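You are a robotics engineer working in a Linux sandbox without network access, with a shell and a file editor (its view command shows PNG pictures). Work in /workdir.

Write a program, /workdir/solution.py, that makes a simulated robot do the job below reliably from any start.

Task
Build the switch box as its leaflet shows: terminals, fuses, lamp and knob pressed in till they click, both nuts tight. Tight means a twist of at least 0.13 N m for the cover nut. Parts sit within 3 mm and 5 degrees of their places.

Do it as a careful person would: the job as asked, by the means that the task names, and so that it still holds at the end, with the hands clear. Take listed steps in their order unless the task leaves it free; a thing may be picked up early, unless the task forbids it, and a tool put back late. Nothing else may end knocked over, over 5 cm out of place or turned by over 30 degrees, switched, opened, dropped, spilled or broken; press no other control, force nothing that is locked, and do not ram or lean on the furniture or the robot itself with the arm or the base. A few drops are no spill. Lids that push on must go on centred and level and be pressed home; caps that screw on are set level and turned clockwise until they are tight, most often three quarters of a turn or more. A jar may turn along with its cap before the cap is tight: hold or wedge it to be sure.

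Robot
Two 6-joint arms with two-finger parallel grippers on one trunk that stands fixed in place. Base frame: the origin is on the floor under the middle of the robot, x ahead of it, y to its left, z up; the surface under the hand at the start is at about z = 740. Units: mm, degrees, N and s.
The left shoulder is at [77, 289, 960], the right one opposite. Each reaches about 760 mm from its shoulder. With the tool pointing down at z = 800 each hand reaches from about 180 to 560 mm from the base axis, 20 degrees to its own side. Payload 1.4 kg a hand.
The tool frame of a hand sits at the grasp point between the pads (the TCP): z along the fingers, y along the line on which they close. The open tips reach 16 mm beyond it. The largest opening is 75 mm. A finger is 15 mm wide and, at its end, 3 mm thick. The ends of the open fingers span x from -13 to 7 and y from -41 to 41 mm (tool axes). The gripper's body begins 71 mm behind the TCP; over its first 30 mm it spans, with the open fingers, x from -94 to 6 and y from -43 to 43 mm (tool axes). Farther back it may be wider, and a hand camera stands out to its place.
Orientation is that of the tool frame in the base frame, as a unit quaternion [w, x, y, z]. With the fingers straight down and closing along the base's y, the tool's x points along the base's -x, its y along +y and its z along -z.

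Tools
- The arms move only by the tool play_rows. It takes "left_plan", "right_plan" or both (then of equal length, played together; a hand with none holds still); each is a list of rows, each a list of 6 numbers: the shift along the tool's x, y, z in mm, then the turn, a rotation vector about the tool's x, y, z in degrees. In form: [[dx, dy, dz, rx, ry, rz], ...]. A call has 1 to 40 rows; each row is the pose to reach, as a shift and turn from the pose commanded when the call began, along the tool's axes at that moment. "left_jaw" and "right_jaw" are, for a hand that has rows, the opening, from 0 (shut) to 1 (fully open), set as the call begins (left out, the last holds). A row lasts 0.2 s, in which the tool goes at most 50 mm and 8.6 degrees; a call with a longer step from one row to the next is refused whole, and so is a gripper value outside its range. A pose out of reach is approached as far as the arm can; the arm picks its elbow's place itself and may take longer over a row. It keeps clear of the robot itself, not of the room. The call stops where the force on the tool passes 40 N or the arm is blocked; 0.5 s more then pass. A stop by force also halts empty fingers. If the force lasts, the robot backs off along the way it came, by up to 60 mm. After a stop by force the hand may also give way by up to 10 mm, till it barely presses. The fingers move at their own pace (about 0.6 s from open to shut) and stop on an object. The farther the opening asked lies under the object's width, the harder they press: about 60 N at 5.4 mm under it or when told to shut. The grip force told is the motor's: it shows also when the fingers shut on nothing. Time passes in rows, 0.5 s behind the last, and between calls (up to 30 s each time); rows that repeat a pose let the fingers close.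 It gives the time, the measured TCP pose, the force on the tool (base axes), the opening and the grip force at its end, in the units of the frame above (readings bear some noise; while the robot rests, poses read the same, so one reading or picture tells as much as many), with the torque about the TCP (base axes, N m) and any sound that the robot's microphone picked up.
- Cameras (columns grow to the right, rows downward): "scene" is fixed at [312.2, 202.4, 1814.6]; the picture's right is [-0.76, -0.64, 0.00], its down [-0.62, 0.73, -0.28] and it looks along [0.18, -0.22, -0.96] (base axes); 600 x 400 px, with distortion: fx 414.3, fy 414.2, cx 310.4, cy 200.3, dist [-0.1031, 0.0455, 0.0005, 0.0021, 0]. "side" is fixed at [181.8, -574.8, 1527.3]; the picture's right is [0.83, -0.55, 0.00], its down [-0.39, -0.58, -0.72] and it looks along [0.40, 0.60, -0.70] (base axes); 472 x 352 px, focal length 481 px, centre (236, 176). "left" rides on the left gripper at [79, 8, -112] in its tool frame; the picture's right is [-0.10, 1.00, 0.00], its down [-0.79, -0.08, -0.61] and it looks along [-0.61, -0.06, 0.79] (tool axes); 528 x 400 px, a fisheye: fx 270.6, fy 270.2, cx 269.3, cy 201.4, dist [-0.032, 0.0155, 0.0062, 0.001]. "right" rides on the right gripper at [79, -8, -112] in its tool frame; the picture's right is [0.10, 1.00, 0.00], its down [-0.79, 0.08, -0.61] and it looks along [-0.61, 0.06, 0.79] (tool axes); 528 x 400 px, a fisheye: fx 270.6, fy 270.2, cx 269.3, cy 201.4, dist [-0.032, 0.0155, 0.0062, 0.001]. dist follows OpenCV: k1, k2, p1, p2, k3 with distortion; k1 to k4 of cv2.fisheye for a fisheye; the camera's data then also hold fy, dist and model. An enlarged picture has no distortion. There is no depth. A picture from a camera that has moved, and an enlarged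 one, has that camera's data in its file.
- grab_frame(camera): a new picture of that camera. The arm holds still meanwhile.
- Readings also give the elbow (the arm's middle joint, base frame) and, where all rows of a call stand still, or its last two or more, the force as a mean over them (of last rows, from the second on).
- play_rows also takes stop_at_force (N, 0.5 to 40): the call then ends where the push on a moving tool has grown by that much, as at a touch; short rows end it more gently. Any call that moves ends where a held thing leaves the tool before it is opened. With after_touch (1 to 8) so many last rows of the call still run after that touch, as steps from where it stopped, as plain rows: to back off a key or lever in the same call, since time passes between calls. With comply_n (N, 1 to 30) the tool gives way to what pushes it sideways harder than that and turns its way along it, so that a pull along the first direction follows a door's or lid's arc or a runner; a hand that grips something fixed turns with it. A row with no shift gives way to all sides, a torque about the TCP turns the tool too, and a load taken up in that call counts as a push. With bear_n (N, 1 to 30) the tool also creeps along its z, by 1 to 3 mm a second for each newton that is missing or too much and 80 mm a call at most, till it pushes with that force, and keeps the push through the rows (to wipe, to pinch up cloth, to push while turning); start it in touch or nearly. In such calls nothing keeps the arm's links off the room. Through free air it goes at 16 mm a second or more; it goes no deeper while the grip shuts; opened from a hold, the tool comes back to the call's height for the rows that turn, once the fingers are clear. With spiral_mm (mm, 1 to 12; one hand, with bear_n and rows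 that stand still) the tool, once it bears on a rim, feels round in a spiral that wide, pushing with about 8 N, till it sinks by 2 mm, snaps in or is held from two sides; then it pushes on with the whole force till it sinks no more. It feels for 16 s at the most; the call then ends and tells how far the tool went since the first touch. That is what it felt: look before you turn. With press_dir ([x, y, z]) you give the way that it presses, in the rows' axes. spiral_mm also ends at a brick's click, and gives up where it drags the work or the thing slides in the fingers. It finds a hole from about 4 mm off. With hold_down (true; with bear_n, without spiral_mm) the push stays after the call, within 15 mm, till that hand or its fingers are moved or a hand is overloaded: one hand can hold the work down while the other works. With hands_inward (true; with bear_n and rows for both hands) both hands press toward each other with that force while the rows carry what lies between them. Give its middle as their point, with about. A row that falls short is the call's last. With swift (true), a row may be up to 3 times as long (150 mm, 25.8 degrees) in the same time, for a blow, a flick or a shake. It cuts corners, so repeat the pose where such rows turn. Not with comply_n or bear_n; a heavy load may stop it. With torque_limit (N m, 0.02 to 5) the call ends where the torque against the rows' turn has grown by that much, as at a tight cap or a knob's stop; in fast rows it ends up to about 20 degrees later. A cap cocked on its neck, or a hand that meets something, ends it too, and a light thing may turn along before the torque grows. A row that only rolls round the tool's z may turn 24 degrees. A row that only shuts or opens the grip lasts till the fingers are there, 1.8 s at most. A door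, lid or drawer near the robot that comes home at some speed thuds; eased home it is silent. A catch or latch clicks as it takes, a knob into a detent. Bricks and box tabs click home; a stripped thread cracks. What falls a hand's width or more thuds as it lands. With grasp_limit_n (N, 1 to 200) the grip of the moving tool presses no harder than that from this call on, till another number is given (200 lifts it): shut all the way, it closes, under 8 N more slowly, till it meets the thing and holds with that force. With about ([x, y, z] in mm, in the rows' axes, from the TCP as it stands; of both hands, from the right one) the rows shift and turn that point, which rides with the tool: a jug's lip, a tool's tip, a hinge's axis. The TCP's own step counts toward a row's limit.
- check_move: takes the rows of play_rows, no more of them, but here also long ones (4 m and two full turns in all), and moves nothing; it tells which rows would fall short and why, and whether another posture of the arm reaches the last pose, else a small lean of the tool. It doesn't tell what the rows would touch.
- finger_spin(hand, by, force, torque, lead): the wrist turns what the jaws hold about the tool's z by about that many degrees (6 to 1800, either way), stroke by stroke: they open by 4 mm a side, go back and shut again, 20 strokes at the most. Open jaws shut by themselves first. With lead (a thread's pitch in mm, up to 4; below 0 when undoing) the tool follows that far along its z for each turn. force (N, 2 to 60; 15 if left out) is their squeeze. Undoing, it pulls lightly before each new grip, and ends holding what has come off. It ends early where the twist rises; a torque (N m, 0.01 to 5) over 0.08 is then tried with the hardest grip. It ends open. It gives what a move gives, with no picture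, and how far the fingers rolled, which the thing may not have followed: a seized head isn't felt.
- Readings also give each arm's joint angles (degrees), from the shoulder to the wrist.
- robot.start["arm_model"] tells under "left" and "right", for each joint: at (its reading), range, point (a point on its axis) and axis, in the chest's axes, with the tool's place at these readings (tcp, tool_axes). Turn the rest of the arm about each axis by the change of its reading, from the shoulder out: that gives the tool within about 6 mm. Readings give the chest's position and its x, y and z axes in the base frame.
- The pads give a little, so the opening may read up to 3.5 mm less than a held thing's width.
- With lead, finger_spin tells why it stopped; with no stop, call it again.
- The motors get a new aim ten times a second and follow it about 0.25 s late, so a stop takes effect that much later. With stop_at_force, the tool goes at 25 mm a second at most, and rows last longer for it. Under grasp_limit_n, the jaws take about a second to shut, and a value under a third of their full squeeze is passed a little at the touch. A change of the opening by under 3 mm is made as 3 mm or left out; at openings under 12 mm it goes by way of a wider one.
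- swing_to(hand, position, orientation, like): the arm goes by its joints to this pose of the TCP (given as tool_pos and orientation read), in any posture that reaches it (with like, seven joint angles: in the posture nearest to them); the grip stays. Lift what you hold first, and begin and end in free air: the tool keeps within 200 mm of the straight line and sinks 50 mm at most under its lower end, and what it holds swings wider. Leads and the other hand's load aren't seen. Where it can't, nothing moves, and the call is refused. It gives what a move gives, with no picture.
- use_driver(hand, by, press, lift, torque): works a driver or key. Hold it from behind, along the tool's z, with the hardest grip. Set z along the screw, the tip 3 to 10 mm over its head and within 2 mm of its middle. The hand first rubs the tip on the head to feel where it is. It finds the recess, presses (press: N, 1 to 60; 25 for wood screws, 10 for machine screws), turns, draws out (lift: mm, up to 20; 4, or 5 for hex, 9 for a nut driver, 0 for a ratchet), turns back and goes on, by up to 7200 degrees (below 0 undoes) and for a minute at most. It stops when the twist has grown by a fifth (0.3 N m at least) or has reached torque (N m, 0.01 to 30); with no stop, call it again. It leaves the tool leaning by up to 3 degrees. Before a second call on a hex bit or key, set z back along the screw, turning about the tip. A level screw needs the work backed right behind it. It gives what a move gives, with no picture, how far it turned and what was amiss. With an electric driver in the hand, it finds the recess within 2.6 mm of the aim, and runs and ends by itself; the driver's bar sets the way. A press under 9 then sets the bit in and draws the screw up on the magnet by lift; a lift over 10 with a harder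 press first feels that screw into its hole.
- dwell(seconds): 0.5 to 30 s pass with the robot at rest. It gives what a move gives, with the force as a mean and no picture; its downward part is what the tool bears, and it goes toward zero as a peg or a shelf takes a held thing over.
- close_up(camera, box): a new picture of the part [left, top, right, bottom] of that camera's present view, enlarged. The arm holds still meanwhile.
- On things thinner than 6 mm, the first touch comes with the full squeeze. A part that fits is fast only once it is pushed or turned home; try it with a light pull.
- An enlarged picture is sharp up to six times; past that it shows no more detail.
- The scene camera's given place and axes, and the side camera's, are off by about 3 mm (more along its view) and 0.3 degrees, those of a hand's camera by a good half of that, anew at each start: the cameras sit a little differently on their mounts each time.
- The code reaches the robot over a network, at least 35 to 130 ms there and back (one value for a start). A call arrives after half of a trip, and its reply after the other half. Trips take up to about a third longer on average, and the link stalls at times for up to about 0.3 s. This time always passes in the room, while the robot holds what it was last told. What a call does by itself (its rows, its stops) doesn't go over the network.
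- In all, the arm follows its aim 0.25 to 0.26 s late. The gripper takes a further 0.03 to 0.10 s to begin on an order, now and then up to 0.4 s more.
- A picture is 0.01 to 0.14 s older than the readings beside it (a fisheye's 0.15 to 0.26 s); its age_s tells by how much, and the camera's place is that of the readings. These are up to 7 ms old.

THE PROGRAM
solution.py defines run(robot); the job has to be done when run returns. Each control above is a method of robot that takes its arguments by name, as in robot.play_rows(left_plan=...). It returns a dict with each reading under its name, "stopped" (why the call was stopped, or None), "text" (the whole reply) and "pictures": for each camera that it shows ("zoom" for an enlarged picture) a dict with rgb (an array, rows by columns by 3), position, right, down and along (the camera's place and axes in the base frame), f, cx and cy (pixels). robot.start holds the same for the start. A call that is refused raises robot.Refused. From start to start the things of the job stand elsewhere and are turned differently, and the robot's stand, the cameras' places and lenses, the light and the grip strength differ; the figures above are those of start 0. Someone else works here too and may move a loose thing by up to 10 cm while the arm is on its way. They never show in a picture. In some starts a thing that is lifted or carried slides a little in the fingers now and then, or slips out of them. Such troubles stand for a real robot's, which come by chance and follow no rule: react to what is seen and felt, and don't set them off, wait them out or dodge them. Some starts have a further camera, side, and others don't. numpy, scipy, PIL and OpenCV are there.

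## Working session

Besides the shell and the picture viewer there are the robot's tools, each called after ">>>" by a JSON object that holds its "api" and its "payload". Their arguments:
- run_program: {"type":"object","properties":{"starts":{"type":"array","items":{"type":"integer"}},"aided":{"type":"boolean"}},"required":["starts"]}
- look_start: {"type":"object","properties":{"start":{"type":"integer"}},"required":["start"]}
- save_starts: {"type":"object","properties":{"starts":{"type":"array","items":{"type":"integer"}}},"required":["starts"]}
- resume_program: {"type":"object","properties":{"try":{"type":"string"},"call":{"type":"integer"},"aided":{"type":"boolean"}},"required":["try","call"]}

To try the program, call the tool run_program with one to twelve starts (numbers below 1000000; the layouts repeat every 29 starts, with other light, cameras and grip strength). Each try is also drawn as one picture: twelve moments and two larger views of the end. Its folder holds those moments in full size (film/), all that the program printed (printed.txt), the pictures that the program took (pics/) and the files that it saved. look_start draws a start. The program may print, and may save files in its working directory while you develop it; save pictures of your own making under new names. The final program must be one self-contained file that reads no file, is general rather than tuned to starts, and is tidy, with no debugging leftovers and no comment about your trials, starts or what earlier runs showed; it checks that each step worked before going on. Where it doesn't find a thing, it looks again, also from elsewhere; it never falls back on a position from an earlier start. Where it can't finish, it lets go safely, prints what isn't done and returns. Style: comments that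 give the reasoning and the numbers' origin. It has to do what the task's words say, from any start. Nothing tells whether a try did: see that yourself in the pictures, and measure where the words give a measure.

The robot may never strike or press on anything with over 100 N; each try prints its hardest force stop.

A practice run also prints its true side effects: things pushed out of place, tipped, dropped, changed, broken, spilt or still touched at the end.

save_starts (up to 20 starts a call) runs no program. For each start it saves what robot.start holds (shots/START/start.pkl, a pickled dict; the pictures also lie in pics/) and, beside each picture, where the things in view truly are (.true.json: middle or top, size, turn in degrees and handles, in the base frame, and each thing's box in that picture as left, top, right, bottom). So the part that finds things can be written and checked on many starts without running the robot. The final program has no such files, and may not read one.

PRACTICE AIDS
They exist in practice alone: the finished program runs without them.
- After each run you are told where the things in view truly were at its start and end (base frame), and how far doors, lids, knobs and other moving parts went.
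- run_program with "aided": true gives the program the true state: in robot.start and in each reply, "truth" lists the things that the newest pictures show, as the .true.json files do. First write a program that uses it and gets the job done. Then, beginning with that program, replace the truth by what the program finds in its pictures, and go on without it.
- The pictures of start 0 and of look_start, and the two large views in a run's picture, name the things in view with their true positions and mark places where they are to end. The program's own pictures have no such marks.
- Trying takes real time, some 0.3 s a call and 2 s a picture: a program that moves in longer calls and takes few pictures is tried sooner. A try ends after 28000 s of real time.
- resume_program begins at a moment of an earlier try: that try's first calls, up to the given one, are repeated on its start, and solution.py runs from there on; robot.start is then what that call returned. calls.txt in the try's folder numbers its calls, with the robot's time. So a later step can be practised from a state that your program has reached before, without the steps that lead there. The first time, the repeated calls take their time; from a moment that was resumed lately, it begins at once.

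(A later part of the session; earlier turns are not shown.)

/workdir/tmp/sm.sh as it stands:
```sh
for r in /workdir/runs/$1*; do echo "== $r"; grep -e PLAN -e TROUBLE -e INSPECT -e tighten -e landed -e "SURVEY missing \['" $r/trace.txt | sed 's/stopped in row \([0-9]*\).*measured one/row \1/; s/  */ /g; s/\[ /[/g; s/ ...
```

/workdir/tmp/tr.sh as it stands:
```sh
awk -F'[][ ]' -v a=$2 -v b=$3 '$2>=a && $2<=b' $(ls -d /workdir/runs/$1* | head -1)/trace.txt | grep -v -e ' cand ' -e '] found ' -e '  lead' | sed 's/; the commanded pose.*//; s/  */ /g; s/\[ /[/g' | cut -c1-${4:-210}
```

>>> {"api": "run_program", "payload": {"starts": [118,136,138,139,141,144]}}

```text
start 118: the program ran to its end; ended at 1600 s after 905 calls; force stops 0; side effects: none; picture: runs/045_start118/film.png
truly, at the start (base frame, mm): cable grommet middle [394.0, -19.0, 765.0], turned 154.0 degrees; cable grommet middle [345.0, -109.0, 758.0], turned -95.0 degrees; cover panel middle [606.0, 145.0, 776.0], turned -90.0 degrees; grey terminal middle [421.0, -334.0, 759.0], turned 127.0 degrees; blue terminal middle [480.0, -244.0, 759.0], turned -5.0 degrees; green terminal middle [396.0, -263.0, 759.0], turned -87.0 degrees; fuse carrier middle [538.0, -283.0, 761.0], turned 79.0 degrees; cover nut middle [431.0, 230.0, 759.0], turned 105.0 degrees; fuse carrier middle [604.0, -318.0, 761.0], turned -141.0 degrees; cover nut middle [491.0, -315.0, 759.0], turned 90.0 degrees; pilot lamp middle [556.0, -375.0, 768.0], turned 90.0 degrees; fluted knob middle [362.0, -302.0, 760.0], turned 64.0 degrees; switch box middle [521.0, -80.0, 781.0], turned -90.0 degrees; assembly board middle [521.0, -80.0, 752.0], turned -90.0 degrees
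truly, at the end (base frame, mm): cable grommet middle [496.0, 10.0, 781.0], turned 90.0 degrees; cable grommet middle [494.0, -170.0, 781.0], turned -90.0 degrees; cover panel middle [526.0, -79.0, 806.0], turned -90.0 degrees; grey terminal middle [542.0, -31.0, 771.0], turned -90.0 degrees; blue terminal middle [541.0, -48.0, 771.0], turned -90.0 degrees; green terminal middle [541.0, -65.0, 771.0], turned -90.0 degrees; fuse carrier middle [541.0, -97.0, 774.0], turned -90.0 degrees; cover nut middle [526.0, -4.0, 803.0], turned 150.0 degrees; fuse carrier middle [540.0, -127.0, 774.0], turned -90.0 degrees; cover nut middle [525.0, -156.0, 803.0], turned 10.0 degrees; pilot lamp middle [490.0, -119.0, 796.0], turned -90.0 degrees; fluted knob middle [490.0, -40.0, 804.0], turned -16.0 degrees; folded work shirt middle [490.0, 446.0, 769.0], turned -89.0 degrees; folded work shirt middle [507.0, 451.0, 749.0], turned -91.0 degrees
fluted knob: the fluted knob does not go in
The switch box is built.

start 136: the program ran to its end; ended at 1346 s after 649 calls; force stops 0; side effects: none; picture: runs/045_start136/film.png
truly, at the start (base frame, mm): cable grommet middle [519.0, 230.0, 765.0], turned -59.0 degrees; cable grommet middle [458.0, 160.0, 765.0], turned -61.0 degrees; cover panel middle [606.0, 245.0, 776.0], turned -90.0 degrees; grey terminal middle [639.0, -298.0, 759.0], turned -25.0 degrees; blue terminal middle [481.0, -150.0, 759.0], turned 86.0 degrees; green terminal middle [345.0, -127.0, 754.0], turned 180.0 degrees; fuse carrier middle [345.0, -175.0, 756.0], turned 180.0 degrees; cover nut middle [404.0, 325.0, 759.0], turned -67.0 degrees; fuse carrier middle [477.0, -219.0, 761.0], turned 132.0 degrees; cover nut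 middle [557.0, -181.0, 759.0], turned -3.0 degrees; pilot lamp middle [556.0, -275.0, 768.0], turned 90.0 degrees; fluted knob middle [593.0, -133.0, 760.0], turned 92.0 degrees; switch box middle [521.0, 20.0, 781.0], turned -90.0 degrees; assembly board middle [521.0, 20.0, 752.0], turned -90.0 degrees
truly, at the end (base frame, mm): cable grommet middle [487.0, -70.0, 781.0], turned -91.0 degrees; cable grommet middle [490.0, 110.0, 781.0], turned -91.0 degrees; cover panel middle [518.0, 18.0, 806.0], turned -91.0 degrees; grey terminal middle [536.0, 69.0, 771.0], turned 88.0 degrees; blue terminal middle [536.0, 52.0, 771.0], turned 89.0 degrees; green terminal middle [535.0, 35.0, 771.0], turned 89.0 degrees; fuse carrier middle [534.0, -27.0, 774.0], turned -91.0 degrees; cover nut middle [520.0, 95.0, 803.0], turned -56.0 degrees; fuse carrier middle [534.0, 3.0, 774.0], turned -91.0 degrees; cover nut middle [518.0, -57.0, 803.0], turned -81.0 degrees; pilot lamp middle [481.0, -21.0, 796.0], turned -23.0 degrees; fluted knob middle [484.0, 60.0, 804.0], turned 76.0 degrees; ear defenders middle [100.0, -850.0, 1001.0], turned 170.0 degrees; safety goggles middle [-100.0, -750.0, 997.0], turned -170.0 degrees; folded work shirt middle [490.0, 546.0, 769.0], turned -89.0 degrees; top tool cabinet drawer middle [-100.0, -717.0, 872.0], slid to 0.0 (shut 0.0, open 375.0)
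truly, parts that move: top tool cabinet drawer slides from 0 (shut) to 375 (open) mm: 0 at the start, 0 to 0 on the way, 0 at the end
The switch box is built.

start 138: the program ran to its end; ended at 1233 s after 613 calls; force stops 0; side effects: none; picture: runs/045_start138/film.png
truly, at the start (base frame, mm): cable grommet middle [644.0, 187.0, 765.0], turned 96.0 degrees; cable grommet middle [406.0, 354.0, 765.0], turned -129.0 degrees; cover panel middle [606.0, 345.0, 776.0], turned -90.0 degrees; grey terminal middle [625.0, -175.0, 759.0], turned 162.0 degrees; blue terminal middle [346.0, -33.0, 754.0], turned -180.0 degrees; green terminal middle [366.0, -112.0, 759.0], turned 176.0 degrees; fuse carrier middle [431.0, -37.0, 761.0], turned 149.0 degrees; cover nut middle [433.0, 449.0, 759.0], turned -122.0 degrees; fuse carrier middle [556.0, -115.0, 768.0], turned -90.0 degrees; cover nut middle [425.0, -101.0, 759.0], turned 138.0 degrees; pilot lamp middle [556.0, -175.0, 768.0], turned 90.0 degrees; fluted knob middle [486.0, -106.0, 760.0], turned -134.0 degrees; switch box middle [521.0, 120.0, 781.0], turned -90.0 degrees; assembly board middle [521.0, 120.0, 752.0], turned -90.0 degrees; safety goggles middle [-100.0, -650.0, 997.0], turned -170.0 degrees; top tool cabinet drawer middle [-100.0, -617.0, 872.0], slid to 0.0 (shut 0.0, open 375.0)
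truly, at the end (base frame, mm): cable grommet middle [491.0, 209.0, 781.0], turned 92.0 degrees; cable grommet middle [495.0, 29.0, 781.0], turned -88.0 degrees; cover panel middle [524.0, 120.0, 806.0], turned -88.0 degrees; grey terminal middle [537.0, 170.0, 771.0], turned -88.0 degrees; blue terminal middle [538.0, 153.0, 771.0], turned -88.0 degrees; green terminal middle [538.0, 136.0, 771.0], turned -88.0 degrees; fuse carrier middle [539.0, 104.0, 774.0], turned -88.0 degrees; cover nut middle [521.0, 196.0, 803.0], turned -68.0 degrees; fuse carrier middle [540.0, 74.0, 774.0], turned -88.0 degrees; cover nut middle [525.0, 44.0, 803.0], turned 100.0 degrees; pilot lamp middle [489.0, 79.0, 796.0], turned 130.0 degrees; fluted knob middle [486.0, 159.0, 804.0], turned -28.0 degrees; ear defenders middle [100.0, -750.0, 1001.0], turned 170.0 degrees; safety goggles middle [-100.0, -650.0, 997.0], turned -170.0 degrees; top tool cabinet drawer middle [-100.0, -617.0, 872.0], slid to 0.0 (shut 0.0, open 375.0); second tool cabinet drawer middle [-100.0, -617.0, 779.0], slid to 0.0 (shut 0.0, open 375.0)
truly, parts that move: top tool cabinet drawer slides from 0 (shut) to 375 (open) mm: 0 at the start, 0 to 0 on the way, 0 at the end; second tool cabinet drawer slides from 0 (shut) to 375 (open) mm: 0 at the start, 0 to 0 on the way, 0 at the end
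The switch box is built.

start 139: the program ran to its end; ended at 1283 s after 615 calls; force stops 0; side effects: none; picture: runs/045_start139/film.png
truly, at the start (base frame, mm): cable grommet middle [399.0, 201.0, 765.0], turned -52.0 degrees; cable grommet middle [439.0, 301.0, 765.0], turned -79.0 degrees; cover panel middle [606.0, 345.0, 776.0], turned -90.0 degrees; grey terminal middle [606.0, -206.0, 759.0], turned -45.0 degrees; blue terminal middle [402.0, -68.0, 759.0], turned -120.0 degrees; green terminal middle [494.0, -23.0, 759.0], turned 160.0 degrees; fuse carrier middle [601.0, -58.0, 761.0], turned -68.0 degrees; cover nut middle [467.0, 413.0, 759.0], turned -21.0 degrees; fuse carrier middle [556.0, -115.0, 768.0], turned -90.0 degrees; cover nut middle [334.0, -88.0, 747.0], turned -25.0 degrees; pilot lamp middle [556.0, -175.0, 768.0], turned 90.0 degrees; fluted knob middle [480.0, -116.0, 760.0], turned 15.0 degrees; switch box middle [521.0, 120.0, 781.0], turned -90.0 degrees; ear defenders middle [100.0, -750.0, 1001.0], turned 170.0 degrees; assembly board middle [521.0, 120.0, 752.0], turned -90.0 degrees; safety goggles middle [-100.0, -650.0, 997.0], turned -170.0 degrees
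truly, at the end (base frame, mm): cable grommet middle [489.0, 214.0, 781.0], turned -89.0 degrees; cable grommet middle [490.0, 34.0, 781.0], turned -89.0 degrees; cover panel middle [519.0, 125.0, 806.0], turned -90.0 degrees; grey terminal middle [535.0, 175.0, 771.0], turned 90.0 degrees; blue terminal middle [536.0, 158.0, 771.0], turned -89.0 degrees; green terminal middle [536.0, 141.0, 771.0], turned -90.0 degrees; fuse carrier middle [535.0, 109.0, 774.0], turned -89.0 degrees; cover nut middle [519.0, 200.0, 803.0], turned 50.0 degrees; fuse carrier middle [536.0, 79.0, 774.0], turned -89.0 degrees; cover nut middle [521.0, 48.0, 803.0], turned -106.0 degrees; pilot lamp middle [483.0, 85.0, 796.0], turned 44.0 degrees; fluted knob middle [483.0, 164.0, 804.0], turned 137.0 degrees; ear defenders middle [100.0, -750.0, 1001.0], turned 170.0 degrees; safety goggles middle [-100.0, -650.0, 997.0], turned -170.0 degrees; top tool cabinet drawer middle [-100.0, -617.0, 872.0], slid to 0.0 (shut 0.0, open 375.0); second tool cabinet drawer middle [-100.0, -617.0, 779.0], slid to 0.0 (shut 0.0, open 375.0)
truly, parts that move: top tool cabinet drawer slides from 0 (shut) to 375 (open) mm: 0 at the start, 0 to 0 on the way, 0 at the end; second tool cabinet drawer slides from 0 (shut) to 375 (open) mm: 0 at the start, 0 to 0 on the way, 0 at the end
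The switch box is built.

start 141: the program ran to its end; ended at 1560 s after 830 calls; force stops 0; side effects: none; picture: runs/045_start141/film.png
truly, at the start (base frame, mm): cable grommet middle [385.0, -129.0, 765.0], turned 142.0 degrees; cable grommet middle [615.0, 20.0, 765.0], turned 78.0 degrees; cover panel middle [606.0, 145.0, 776.0], turned -90.0 degrees; grey terminal middle [637.0, -356.0, 759.0], turned -47.0 degrees; blue terminal middle [541.0, -223.0, 759.0], turned -93.0 degrees; green terminal middle [396.0, -254.0, 759.0], turned 12.0 degrees; fuse carrier middle [478.0, -253.0, 761.0], turned 128.0 degrees; cover nut middle [423.0, 186.0, 759.0], turned 55.0 degrees; fuse carrier middle [619.0, -238.0, 761.0], turned 154.0 degrees; cover nut middle [491.0, -315.0, 759.0], turned 90.0 degrees; pilot lamp middle [556.0, -375.0, 768.0], turned 90.0 degrees; fluted knob middle [345.0, -289.0, 748.0], turned 81.0 degrees; switch box middle [521.0, -80.0, 781.0], turned -90.0 degrees; assembly board middle [521.0, -80.0, 752.0], turned -90.0 degrees
truly, at the end (base frame, mm): cable grommet middle [493.0, -168.0, 781.0], turned 88.0 degrees; cable grommet middle [498.0, 13.0, 781.0], turned 88.0 degrees; cover panel middle [527.0, -79.0, 806.0], turned -92.0 degrees; grey terminal middle [543.0, -29.0, 771.0], turned -91.0 degrees; blue terminal middle [543.0, -46.0, 771.0], turned -91.0 degrees; green terminal middle [542.0, -63.0, 771.0], turned -92.0 degrees; fuse carrier middle [540.0, -125.0, 774.0], turned -92.0 degrees; cover nut middle [528.0, -3.0, 803.0], turned 41.0 degrees; fuse carrier middle [541.0, -95.0, 774.0], turned -92.0 degrees; cover nut middle [523.0, -154.0, 803.0], turned -16.0 degrees; pilot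 lamp middle [489.0, -118.0, 796.0], turned -99.0 degrees; fluted knob middle [491.0, -37.0, 804.0], turned 92.0 degrees; folded work shirt middle [490.0, 446.0, 769.0], turned -89.0 degrees; folded work shirt middle [507.0, 451.0, 749.0], turned -91.0 degrees
fluted knob: the fluted knob does not go in
The switch box is built.

start 144: the program ran to its end; ended at 1482 s after 869 calls; force stops 0; side effects: none; picture: runs/045_start144/film.png
truly, at the start (base frame, mm): cable grommet middle [419.0, 164.0, 765.0], turned -141.0 degrees; cable grommet middle [429.0, 263.0, 765.0], turned -95.0 degrees; cover panel middle [606.0, 245.0, 776.0], turned -90.0 degrees; grey terminal middle [628.0, -145.0, 759.0], turned -120.0 degrees; blue terminal middle [528.0, -188.0, 759.0], turned 99.0 degrees; green terminal middle [388.0, -172.0, 759.0], turned -146.0 degrees; fuse carrier middle [328.0, -174.0, 749.0], turned -153.0 degrees; cover nut middle [488.0, 341.0, 759.0], turned 174.0 degrees; fuse carrier middle [585.0, -204.0, 761.0], turned -151.0 degrees; cover nut middle [391.0, -121.0, 759.0], turned 47.0 degrees; pilot lamp middle [556.0, -275.0, 768.0], turned 90.0 degrees; fluted knob middle [442.0, -168.0, 760.0], turned 157.0 degrees; switch box middle [521.0, 20.0, 781.0], turned -90.0 degrees; assembly board middle [521.0, 20.0, 752.0], turned -90.0 degrees
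truly, at the end (base frame, mm): cable grommet middle [487.0, 155.0, 781.0], turned -86.0 degrees; cable grommet middle [501.0, -25.0, 781.0], turned -86.0 degrees; cover panel middle [524.0, 68.0, 806.0], turned -86.0 degrees; grey terminal middle [537.0, 118.0, 771.0], turned 95.0 degrees; blue terminal middle [538.0, 101.0, 771.0], turned 94.0 degrees; green terminal middle [539.0, 84.0, 771.0], turned 95.0 degrees; fuse carrier middle [544.0, 22.0, 774.0], turned -86.0 degrees; cover nut middle [519.0, 143.0, 803.0], turned 39.0 degrees; fuse carrier middle [541.0, 52.0, 774.0], turned -86.0 degrees; cover nut middle [530.0, -9.0, 809.0], turned -35.0 degrees; pilot lamp middle [506.0, -270.0, 768.0], turned 85.0 degrees; fluted knob middle [399.0, -155.0, 760.0], turned 152.0 degrees; ear defenders middle [100.0, -850.0, 1001.0], turned 170.0 degrees; safety goggles middle [-100.0, -750.0, 997.0], turned -170.0 degrees; folded work shirt middle [490.0, 546.0, 769.0], turned -89.0 degrees; top tool cabinet drawer middle [-100.0, -717.0, 872.0], slid to 0.0 (shut 0.0, open 375.0)
truly, parts that move: top tool cabinet drawer slides from 0 (shut) to 375 (open) mm: 0 at the start, 0 to 0 on the way, 0 at the end
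fuse carrier: the right hand does not find the box
cover nut: the cover nut is not where it was
cover nut: the cover nut is not where it was
cover nut: the cover nut is not where it was
cover nut: the cover nut is not where it was
cover nut: the cover nut is not where it was
cover nut: the cover nut is not where it was
cover nut: the cover nut is not where it was
cover nut: the cover nut is not where it was
cover nut: the cover nut is not where it was
cover nut: the cover nut is not where it was
cover nut: the fingers miss the nut
Not done: cover nut, fluted knob, pilot lamp
```

```bash
cd /workdir; bash tmp/sm.sh 045_start144 200 | cut -c1-220
```

```text
== /workdir/runs/045_start144
54 PLAN green terminal 2.86 ['r w40 d1.5 CD45>BD45 (0.4,0.0)@-130,-50,14', 'l w40 d7.0 CD40>CD40 (0.0,0.1)'] 
88 landed [0. 0. 0.] [0.5 0.32 -5.71 -0.2 -0.32 -0.44]
96 INSPECT green terminal [-0.1 -0.09 0.3 0.05 -0.06 0.39] 0.86 
96 PLAN blue terminal 3.86 ['r w40 d4.0 CD0>BD0 (0.0,0.0)@-130,-210,7', 'r w40 d1.5 BD35>CD55 (0.0,0.0)@-130,30,14', 'l w40 d1.5 CD40>CD40 (0.0,0.1)'] 
146 landed [0. 0. 0.] [1.24 0.15 -4.44 -0.38 -0.07 0.02]
156 INSPECT blue terminal [0.04 -0.05 0.42 -0.01 -0.18 0.07] 0.86 
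156 PLAN grey terminal 4.24 ['r w40 d1.5 CD45>BD45 (1.1,0.0)@-130,-49,14', 'l w40 d1.5 CD25>CD25 (0.0,0.6)'] 
190 landed [0. 0. 0.] [0.51 0.32 -5.57 -0.12 -0.09 -1.06]
200 INSPECT grey terminal [0. -0.01 0.49 0.08 -0.19 0.23] 0.56 
200 PLAN fuse carrier 3.99 ['r w42 d4.0 CD20>CD20 (0.2,0.0)@-130,-209,9', 'r w42 d1.5 BD35>CD55 (0.0,1.4)'] 
228 TROUBLE fuse carrier the right hand does not find the box 
257 PLAN fuse carrier 3.65 ['r w42 d1.5 BD35>CD55 (0.5,1.4)'] 
274 landed [-0. 0. -0.] [0.36 0.54 -7.49 0.23 0.4 -0.28]
282 INSPECT fuse carrier [0.21 -0.15 -0.42 0.03 0.5 -0.68] 0.82 
282 PLAN fuse carrier 4.00 ['r w42 d4.0 BD10>BD10 (0.0,0.0)@-100,-5,9', 'r w42 d4.0 BD35>CD55 (0.0,0.2)@79,-177,16', 'r w42 d1.5 CD25>CD25 (0.0,0.1)'] 
329 landed [-0. 0. -0.] [0.75 -0.12 -7.68 0.82 0.4 -1.28]
339 INSPECT fuse carrier [0.29 0.06 -0.56 -0.04 0.15 -0.6 ] 0.87 
339 PLAN cable grommet 1.03 ['l w13 d10.0 CD15>CD15 (0.0,0.0)'] 
358 landed [0. 0. 0.] [0.57 -0.27 -16.6 0.18 -0.32 -0.51]
365 INSPECT cable grommet [-0.06 0.42 -0.63 -0.43 0.16 0.03] 0.89 
365 PLAN cable grommet 1.07 ['l w13 d10.0 CD25>CD25 (0.0,0.1)'] 
382 landed [0. 0. 0.] [0.26 -0.3 -19.41 0.65 -0.32 -1.7 ]
389 INSPECT cable grommet [-0.09 0.42 -0.28 -0.23 0.06 0.04] 0.78 
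389 PLAN cover panel 1.07 ['l w60 d10.0 CD25>CD25 (0.0,0.1)'] 
406 landed [0. -0. -0.] [0.85 -0.81 -12.98 -0.13 -0.51 -0.06]
413 INSPECT cover panel [-1.03 0.76 -1.02 0.21 0.26 0.08] 0.94 
413 PLAN cover nut 1.09 ['l w21 d4.0 CD10>CD10 (0.0,0.0)'] 
428 landed [0. -0. -0.] [1.29 -0.11 -6.94 0.26 -0.68 -0.36]
432 PLAN turning l w21 d4.0 CD10>CD10 (0.0,0.0) 
435 INSPECT cover nut [-0.51 -0.22 6.44 0.11 -0.19 -0. ] 0.60 
498 tighten stop row 26 [-0.12 -0.2 -0.05] [-0.7 0.4 1.7] 59.80 [-0.21 -2.82 1.56 0.15 0.15 100.89] [] 
505 INSPECT cover nut [-0.78 -0.52 1.24 0.05 -0.21 0. ] 0.64 
518 tighten stop row 3 [-0.04 -0.24 -0.27] [-0.4 0.3 1.8] 60.30 [-0.07 -0.37 0.19 -0.07 0.04 2.83] [] 
525 INSPECT cover nut [-0.41 -0.04 0.53 -0.06 -0.11 -0. ] 0.63 
525 PLAN cover nut 1.31 ['r w21 d1.5 CD15>CD15 (0.1,0.0)'] 
529 TROUBLE cover nut the cover nut is not where it was 
552 SURVEY missing ['cover nut'] #108
555 PLAN cover nut 1.84 ['r w21 d1.5 CD39>CD30 (0.6,0.1)'] 
557 TROUBLE cover nut the cover nut is not where it was 
580 SURVEY missing ['cover nut'] #111
583 PLAN cover nut 1.91 ['r w21 d1.5 CD15>CD15 (0.1,0.0)'] 
585 TROUBLE cover nut the cover nut is not where it was 
608 SURVEY missing ['cover nut'] #114
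611 PLAN cover nut 2.19 ['l w21 d1.5 CD25>CD25 (0.3,0.7)'] 
615 TROUBLE cover nut the cover nut is not where it was 
638 SURVEY missing ['cover nut'] #117
641 PLAN cover nut 2.44 ['r w21 d1.5 CD30>CD30 (0.6,0.1)'] 
643 TROUBLE cover nut the cover nut is not where it was 
666 SURVEY missing ['cover nut'] #120
669 PLAN cover nut 2.44 ['r w21 d4.0 CD15>CD15 (0.1,0.0)'] 
671 TROUBLE cover nut the cover nut is not where it was 
694 SURVEY missing ['cover nut'] #123
697 PLAN cover nut 2.78 ['l w21 d4.0 CD10>CD10 (0.1,0.0)@-110,155,7', 'r w21 d1.5 CD45>CD45 (0.0,0.3)'] 
701 TROUBLE cover nut the cover nut is not where it was 
724 SURVEY missing ['cover nut'] #126
727 PLAN cover nut 2.79 ['l w21 d1.5 CD25>CD25 (0.3,0.7)'] 
731 TROUBLE cover nut the cover nut is not where it was 
754 SURVEY missing ['cover nut'] #129
757 PLAN cover nut 2.78 ['r w21 d1.5 CD45>CD45 (1.4,0.3)'] 
759 TROUBLE cover nut the cover nut is not where it was 
782 SURVEY missing ['cover nut'] #132
785 PLAN cover nut 2.42 ['l w21 d1.5 CD49>CD40 (0.8,0.4)'] 
789 TROUBLE cover nut the cover nut is not where it was 
812 SURVEY missing ['cover nut'] #135
815 PLAN cover nut 1.75 ['l w21 d1.5 CD51>CD55 (0.0,0.5)'] 
820 PLAN cover nut 1.75 ['l w21 d1.5 CD55>CD55 (0.0,0.5)'] 
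835 landed [0. -0. -0.] [0.34 -0.52 -13.46 -0.19 -0.25 0.02]
844 landed [1.44 -0.41 -0. ] [-0.36 -0.06 -10.83 -0.32 0.15 0.21]
849 PLAN turning r w21 d1.5 CD60>CD60 (0.2,0.5) 
854 INSPECT cover nut [-0.17 -0.53 5.94 0.13 -0.37 -0. ] 0.71 
865 TROUBLE cover nut the fingers miss the nut 
```

View /workdir/runs/045_start144/film.png

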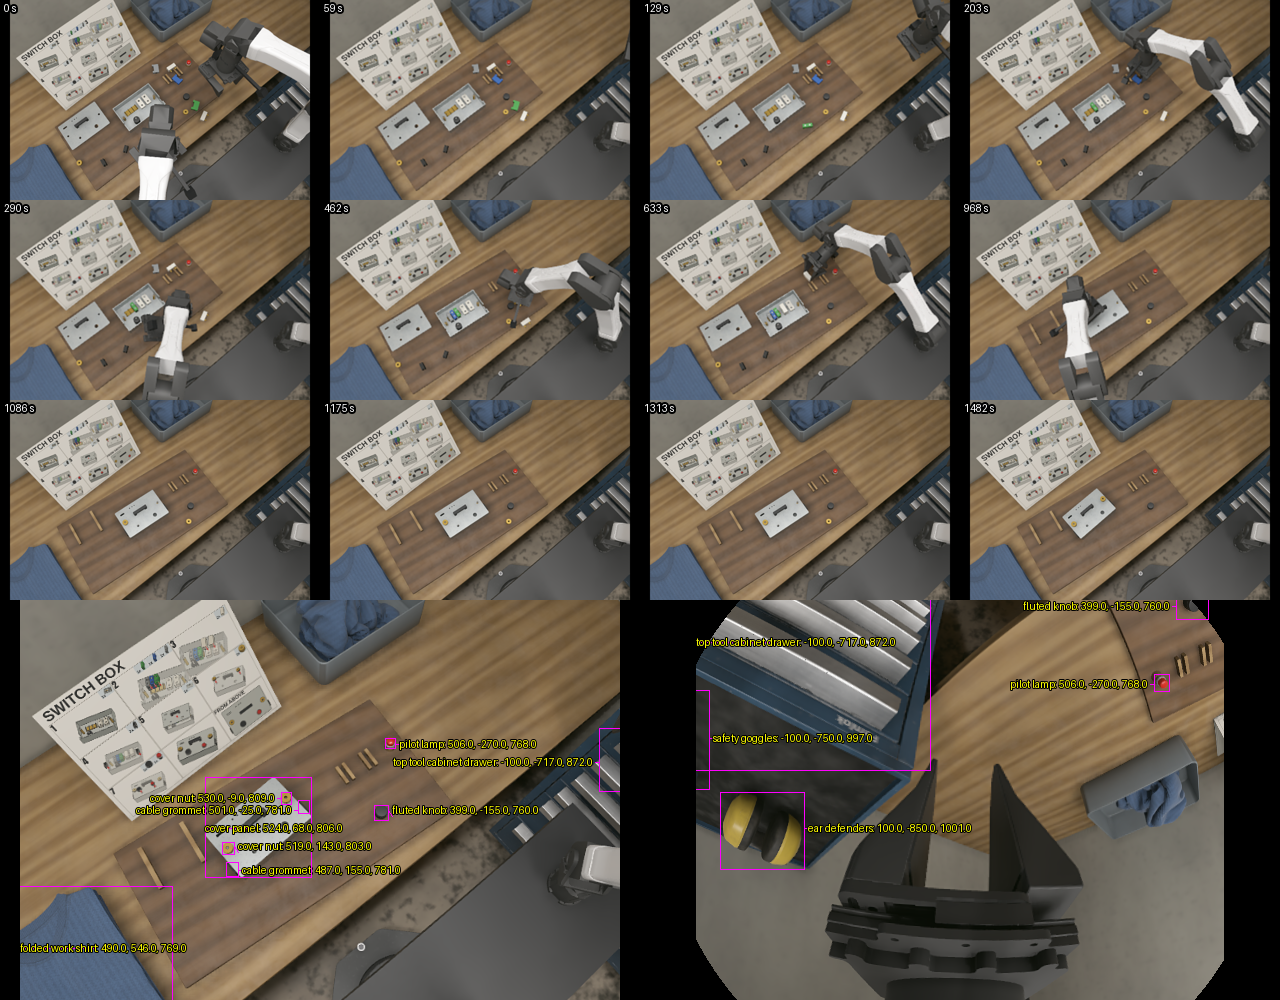

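```bash
cd /workdir && bash tmp/tr.sh 045_start144 200 262 190 | grep -v -e trim -e settle | cut -c1-200; grep -e '\] box' -e 'survey box' runs/045_start144/trace.txt | sed 's/  */ /g' | awk 'NR>14' | cut -c1-90 | awk '{printf "%s%s", $0, (NR%2?"   |   ":"\n")}'
```

```text
[200 560s] refit grey terminal 129 0.56 0.14 [539.08 68.08 771.08] [0. -0.01 0.49] [0.08 -0.19 0.23] [21.91 4.01 21.91 21.91 4.44 3.63 18.62 4.35] #42
[200 560s] INSPECT grey terminal [0. -0.01 0.49 0.08 -0.19 0.23] 0.56 
[200 560s] truth 
[200 560s] CKPT 200 fuse carrier t= 419.70 
[200 561s] PLAN fuse carrier 3.99 ['r w42 d4.0 CD20>CD20 (0.2,0.0)@-130,-209,9', 'r w42 d1.5 BD35>CD55 (0.0,1.4)'] 
[201 566s] play l 35 [49.51 -15.97 98.03 79.6 0.3 0.3 ] [0.8 -0.56 0.66 0.78 0.25 0.23] [2.4 1.1 2.9] 54.10 
[203 570s] play r 25 [11.08 57.61 53.38 48.67 -6.11 -11.2 ] [0.43 1.11 -0.49 -0.44 -0.53 -0.28] [-7.4 -2.4 -1.1] 56.90 
[204 571s] refit fuse carrier 142 0.81 1.15 [585.59 -204.99 760.8 ] [-0.13 0.57 -0.2 ] [-0.11 0.73 0.54] [50.62 50.61 50.62 50.64 -12.65 25.13 25.11 -8.66] #43
[205 573s] play r 10 [11.69 61.36 54.56 45.58 -5.9 -10.8 ] [0.26 1.47 0.08 -0.32 0.51 0.58] [-0.3 -0.3 2. ] 56.90 
[206 574s] play r 9 [11.67 63.28 55.2 43.21 -5.71 -10.6 ] [0.28 1.61 0.18 -0.26 0.31 0.45] [-1. -0.4 1.9] 56.90 
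[207 575s] play r 3 [11.64 63.22 55.22 43.21 -6.09 -10.6 ] [0.03 -0.06 1.1 -1.03 -0.51 0.03] [-1.1 -0.9 -0.5] 56.90 
[208 576s] play r 3 [11.58 63.21 55.99 42.68 -6.01 -10.5 ] [0.05 -0.11 0.38 -0.54 -0.1 0.43] [1.5 0.8 -0.5] 56.90 
[208 576s] at grasp [2.27 0.07 1.02 0.1 -0.09 -0.1 ] 
[209 590s] play r 1 [11.6 63.22 56.01 42.7 -6.2 -10.4 ] [0.03 -0.12 0.35 -0.56 0.09 0.33] [-1.9 0.1 -1.2] 42.60 
[209 590s] shut 42.60 59.60 
[210 602s] play r 11 [11.4 62.43 56.31 45.4 -5.3 -11. ] [0.22 -6.94 -1.45 2.34 -0.81 0.93] [8.7 1.6 -15. ] 42.60 
[211 613s] play r 21 [21.58 24.44 109.88 43.02 -20.91 -79.3 ] [0.41 -1.36 0.76 -0.18 -0.77 -0.32] [3.7 1.5 -1.4] 41.50 
[212 614s] grip fuse carrier 41.50 115 0.54 2.22 [-0.07 0.15 -1.44 -0.07 -0.47 1.34] #44
[213 619s] play r 12 [21.71 31.58 113.54 32.44 -20.5 -77.89] [0.41 0.93 0.71 -0.9 0.3 0.65] [-0.2 0.1 1.2] 41.50 
[214 622s] play r 5 [21.55 32.31 113.47 32.37 -20.52 -77.8 ] [0.15 1.73 -0.04 0.05 -0. -0.06] [-1.8 -1.3 5.1] 41.50 
[214 622s] laid [0.47 0.27 -0.95 -0.01 -0.19 0.25] [-1.8 -1.3 5.1] 
[215 624s] play r 2 [21.55 32.23 113.48 32.37 -20.52 -77.8 ] [0. -0.05 -0.12 -0.02 -0.02 0.02] [-2.1 -0.8 0.7] 41.50 
[216 626s] play r 1 [21.55 32.22 113.47 32.37 -20.52 -77.8 ] [-0. -0.04 -0.11 -0.02 -0.02 0.03] [-1.4 -0.9 -0.9] 56.60 
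[217 628s] play r 11 [21.58 25.04 109.11 43.99 -20.61 -77.8 ] [-0.04 -1.45 -0.46 -0.11 0.06 0.02] [-0.2 0.7 -2.4] 56.60 
[218 630s] play r 16 [-1.33 48.31 86.18 66.68 27.59 -50.8 ] [-0.35 0.82 -0.39 0.24 0.65 0.13] [-5.4 0.7 1. ] 56.60 
[219 631s] refit fuse carrier 126 0.83 2.06 [389.25 -190.36 762. ] [-2.03 0.38 0.98] [0.63 0.51 -1. ] [48.18 48.18 48.14 48.18 -16.72 28.89 28.9 28.89] #45
[220 633s] play r 10 [-1.89 52.29 88.9 60.4 28.21 -51.5 ] [-0.37 1.43 0.24 -0.28 0.89 -0.41] [0.4 0.1 1.2] 56.60 
[221 635s] play r 8 [-1.98 55.3 88.53 58.33 28.3 -51.6 ] [-0.25 0.92 -0.61 -0.66 0.74 -0.41] [-3.9 0.7 1.3] 56.60 
[221 635s] at grasp [1.73 0.75 1.1 0.11 -0.45 -0.07] 
[222 638s] play r 1 [-2. 55.27 88.49 58.31 28.41 -51.7 ] [-0.24 0.95 -0.56 -0.64 0.63 -0.31] [-1.3 0.4 1. ] 41.10 
[222 638s] shut 41.10 59.80 
[223 642s] play r 11 [-1.98 48.59 86.97 66.48 28.42 -51.71] [-0.26 -2.05 -0.03 0.25 0.62 -0.3 ] [-1. -0.2 -2.4] 41.10 
[224 650s] play r 28 [19.27 49.73 67.39 35.88 46.68 48.31] [2.44 6.68 -3.79 -3.01 2.7 9.5 ] [-7.3 -0.9 -0.7] 41.10 
[225 652s] play r 7 [21.32 55.38 64.67 33.28 48.41 57.3 ] [0.39 1.04 -1.07 -0.41 0.97 0.5 ] [-5.8 -1.5 0.1] 41.10 
[226 653s] grip fuse carrier 41.10 97 0.86 0.36 [0.71 -0.01 -1.16 -0.16 0.39 0.24] #46
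[227 655s] learn right 1 969 0.17 4.65 [-0.22 0.9 1.49 0.13 0.08 -0.03] #47
[228 656s] learn right 4 1131 0.28 38.69 [-15.16 4.66 2.98 0.05 0.22 2.5 ] #48
[228 656s] TROUBLE fuse carrier the right hand does not find the box 
[229 665s] play r 29 [-0.3 44.88 86.1 65.01 28.71 -47.2 ] [-1.58 4.02 2.12 1.51 -0.89 -4.79] [-0.7 -0.4 1.4] 41.10 
[230 667s] play r 6 [-1.56 47.82 87.64 66.02 28. -51.7 ] [-0.32 1.08 0.58 0.5 -0.19 -0.29] [-0.2 0.8 1.9] 41.10 
[231 672s] play r 15 [-1.89 55.01 88.9 58. 28.3 -51.7 ] [-0.3 1.1 0.35 -0.26 0.66 -0.29] [-1.3 -0.3 2.2] 41.10 
[232 675s] play r 2 [-1.87 54.98 88.89 58.01 28.32 -51.7 ] [-0.02 -0.13 -0.09 -0.05 0.01 0.02] [-3.1 1.3 0. ] 41.10 
[233 676s] play r 1 [-1.84 54.96 88.88 58.01 28.3 -51.7 ] [-0.05 -0.11 -0.08 -0.05 0.03 0.01] [-3. 0.7 1. ] 56.20 
[234 677s] play r 11 [-1.85 47.96 87.68 66.21 28.3 -51.7 ] [-0.04 -1.72 -0.44 0.29 0.03 0.01] [-0.3 0.8 -2. ] 56.20 
[235 681s] play r 22 [-49.41 -15.69 97.6 79.89 -0.41 -0.3 ] [-0.93 -0.77 0.91 0.43 -0.2 0.72] [2.1 -0.9 2.1] 56.20 
[257 690s] survey box 0.77 [-28.68 6.67 0.02 -0. -0.01 -4.32] 
[257 708s] SURVEY missing [] #49
[257 709s] PLAN fuse carrier 3.65 ['r w42 d1.5 BD35>CD55 (0.5,1.4)'] 
[259 723s] play r 22 [-2.28 46.35 89.52 64.59 27.89 -52.2 ] [0.49 1.31 -0.88 -0.19 0.64 -0.51] [-4.2 0.4 1.7] 49.10 
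[260 724s] refit fuse carrier 126 0.76 1.34 [387.88 -190.49 761.68] [-0.72 1.58 0.68] [0.6 0.33 -0.01] [42.23 42.2 42.21 42.21 -15.32 25.89 25.92 25.87] #50
[261 726s] play r 10 [-1.78 51.83 90.31 59.29 28.4 -52.2 ] [0.43 1.17 0.34 -0.37 0.8 -0.4 ] [-0.2 -0.2 1.4] 49.10 
[262 727s] play r 8 [-1.79 54.24 90.09 56.83 28.52 -52.3 ] [0.37 1.22 -0.67 -0.36 0.74 -0.3 ] [-3.7 0.6 1.6] 49.10 
[262 727s] at grasp [-0.5 0.62 -0.28 0.1 0.07 0.09] 
[323 897s] box [-29.55 6.88 -0. 0. 0. -4.44]    |   [325 903s] box [-29.38 6.72 -0. 0. 0. -4.49] 
[338 944s] box [-29.64 7.43 -0. 0. 0. -4.05]    |   [350 971s] box [-29.52 7.04 -0. 0. 0. -4.17] 
[352 974s] box [-29.37 6.93 -0. 0. 0. -4.17]    |   [364 999s] box [-29.65 6.49 -0. 0. 0. -4.08] 
[374 1020s] box [-29.55 6.4 -0. 0. 0. -4.16]    |   [376 1023s] box [-29.57 6.35 -0. 0. 0. -4.13] 
[388 1048s] box [-29.75 6.34 -0. 0. 0. -4.06]    |   [398 1069s] box [-29.73 6.37 -0. 0. 0. -4.11] 
[400 1072s] box [-29.37 6.36 -0. 0. 0. -4.11]    |   [412 1098s] box [-29.64 6.22 -0. 0. 0. -4.11] 
[422 1122s] box [-29.58 6.32 -0. 0. 0. -4.19]    |   [424 1126s] box [-29.51 6.44 -0. 0. 0. -4.2 ] 
[434 1147s] box [-30.01 6.04 -0. 0. 0. -4.03]    |   [437 1151s] box [-29.91 5.99 -0. 0. 0. -4.03] 
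[461 1253s] box [-29.85 6.49 -0. 0. 0. -4.11]    |   [482 1344s] box [-29.84 6.63 -0. 0. 0. -3.93] 
[495 1402s] box [-30.19 6.9 -0. 0. 0. -3.97]    |   [504 1447s] box [-30.48 7.52 -0. 0. 0. -3.94] 
[507 1450s] box [-30.42 7.4 -0. 0. 0. -3.93]    |   [514 1474s] box [-29.97 7.13 -0. 0. 0. -3.96] 
[524 1491s] box [-30.82 7.52 -0. 0. 0. -3.72]    |   [552 1520s] survey box 0.93 [ 0.8 0.61 0. -0. -0. 0. ] 
[580 1559s] survey box 0.93 [-0. -0. 0. -0. -0. -0.]    |   [608 1597s] survey box 0.93 [ 0. 0. 0. -0. -0. 0.] 
[638 1643s] survey box 0.93 [-0. 0. 0. -0. -0. -0.]    |   [666 1679s] survey box 0.93 [-0. -0. 0. -0. -0. -0.] 
[694 1712s] survey box 0.93 [ 0. -0. 0. -0. -0. 0.]    |   [724 1756s] survey box 0.93 [-0. 0. 0. -0. -0. -0.] 
[754 1802s] survey box 0.93 [ 0. 0. 0. -0. -0. 0.]    |   [782 1841s] survey box 0.93 [ 0. 0. 0. -0. -0. 0.] 
[812 1881s] survey box 0.93 [-0. -0. 0. -0. -0. -0.]    |   [829 1923s] box [-30.09 8.07 -0. 0. 0. -3.74] 
[831 1926s] box [-30.14 8.01 -0. 0. 0. -3.75]    |   [839 1943s] box [-29.55 7.74 -0. 0. 0. -3.89] 
[853 1974s] box [-30.26 8.67 -0. 0. 0. -3.86]    |   [856 1979s] box [-30.21 8.61 -0. 0. 0. -3.88] 
```

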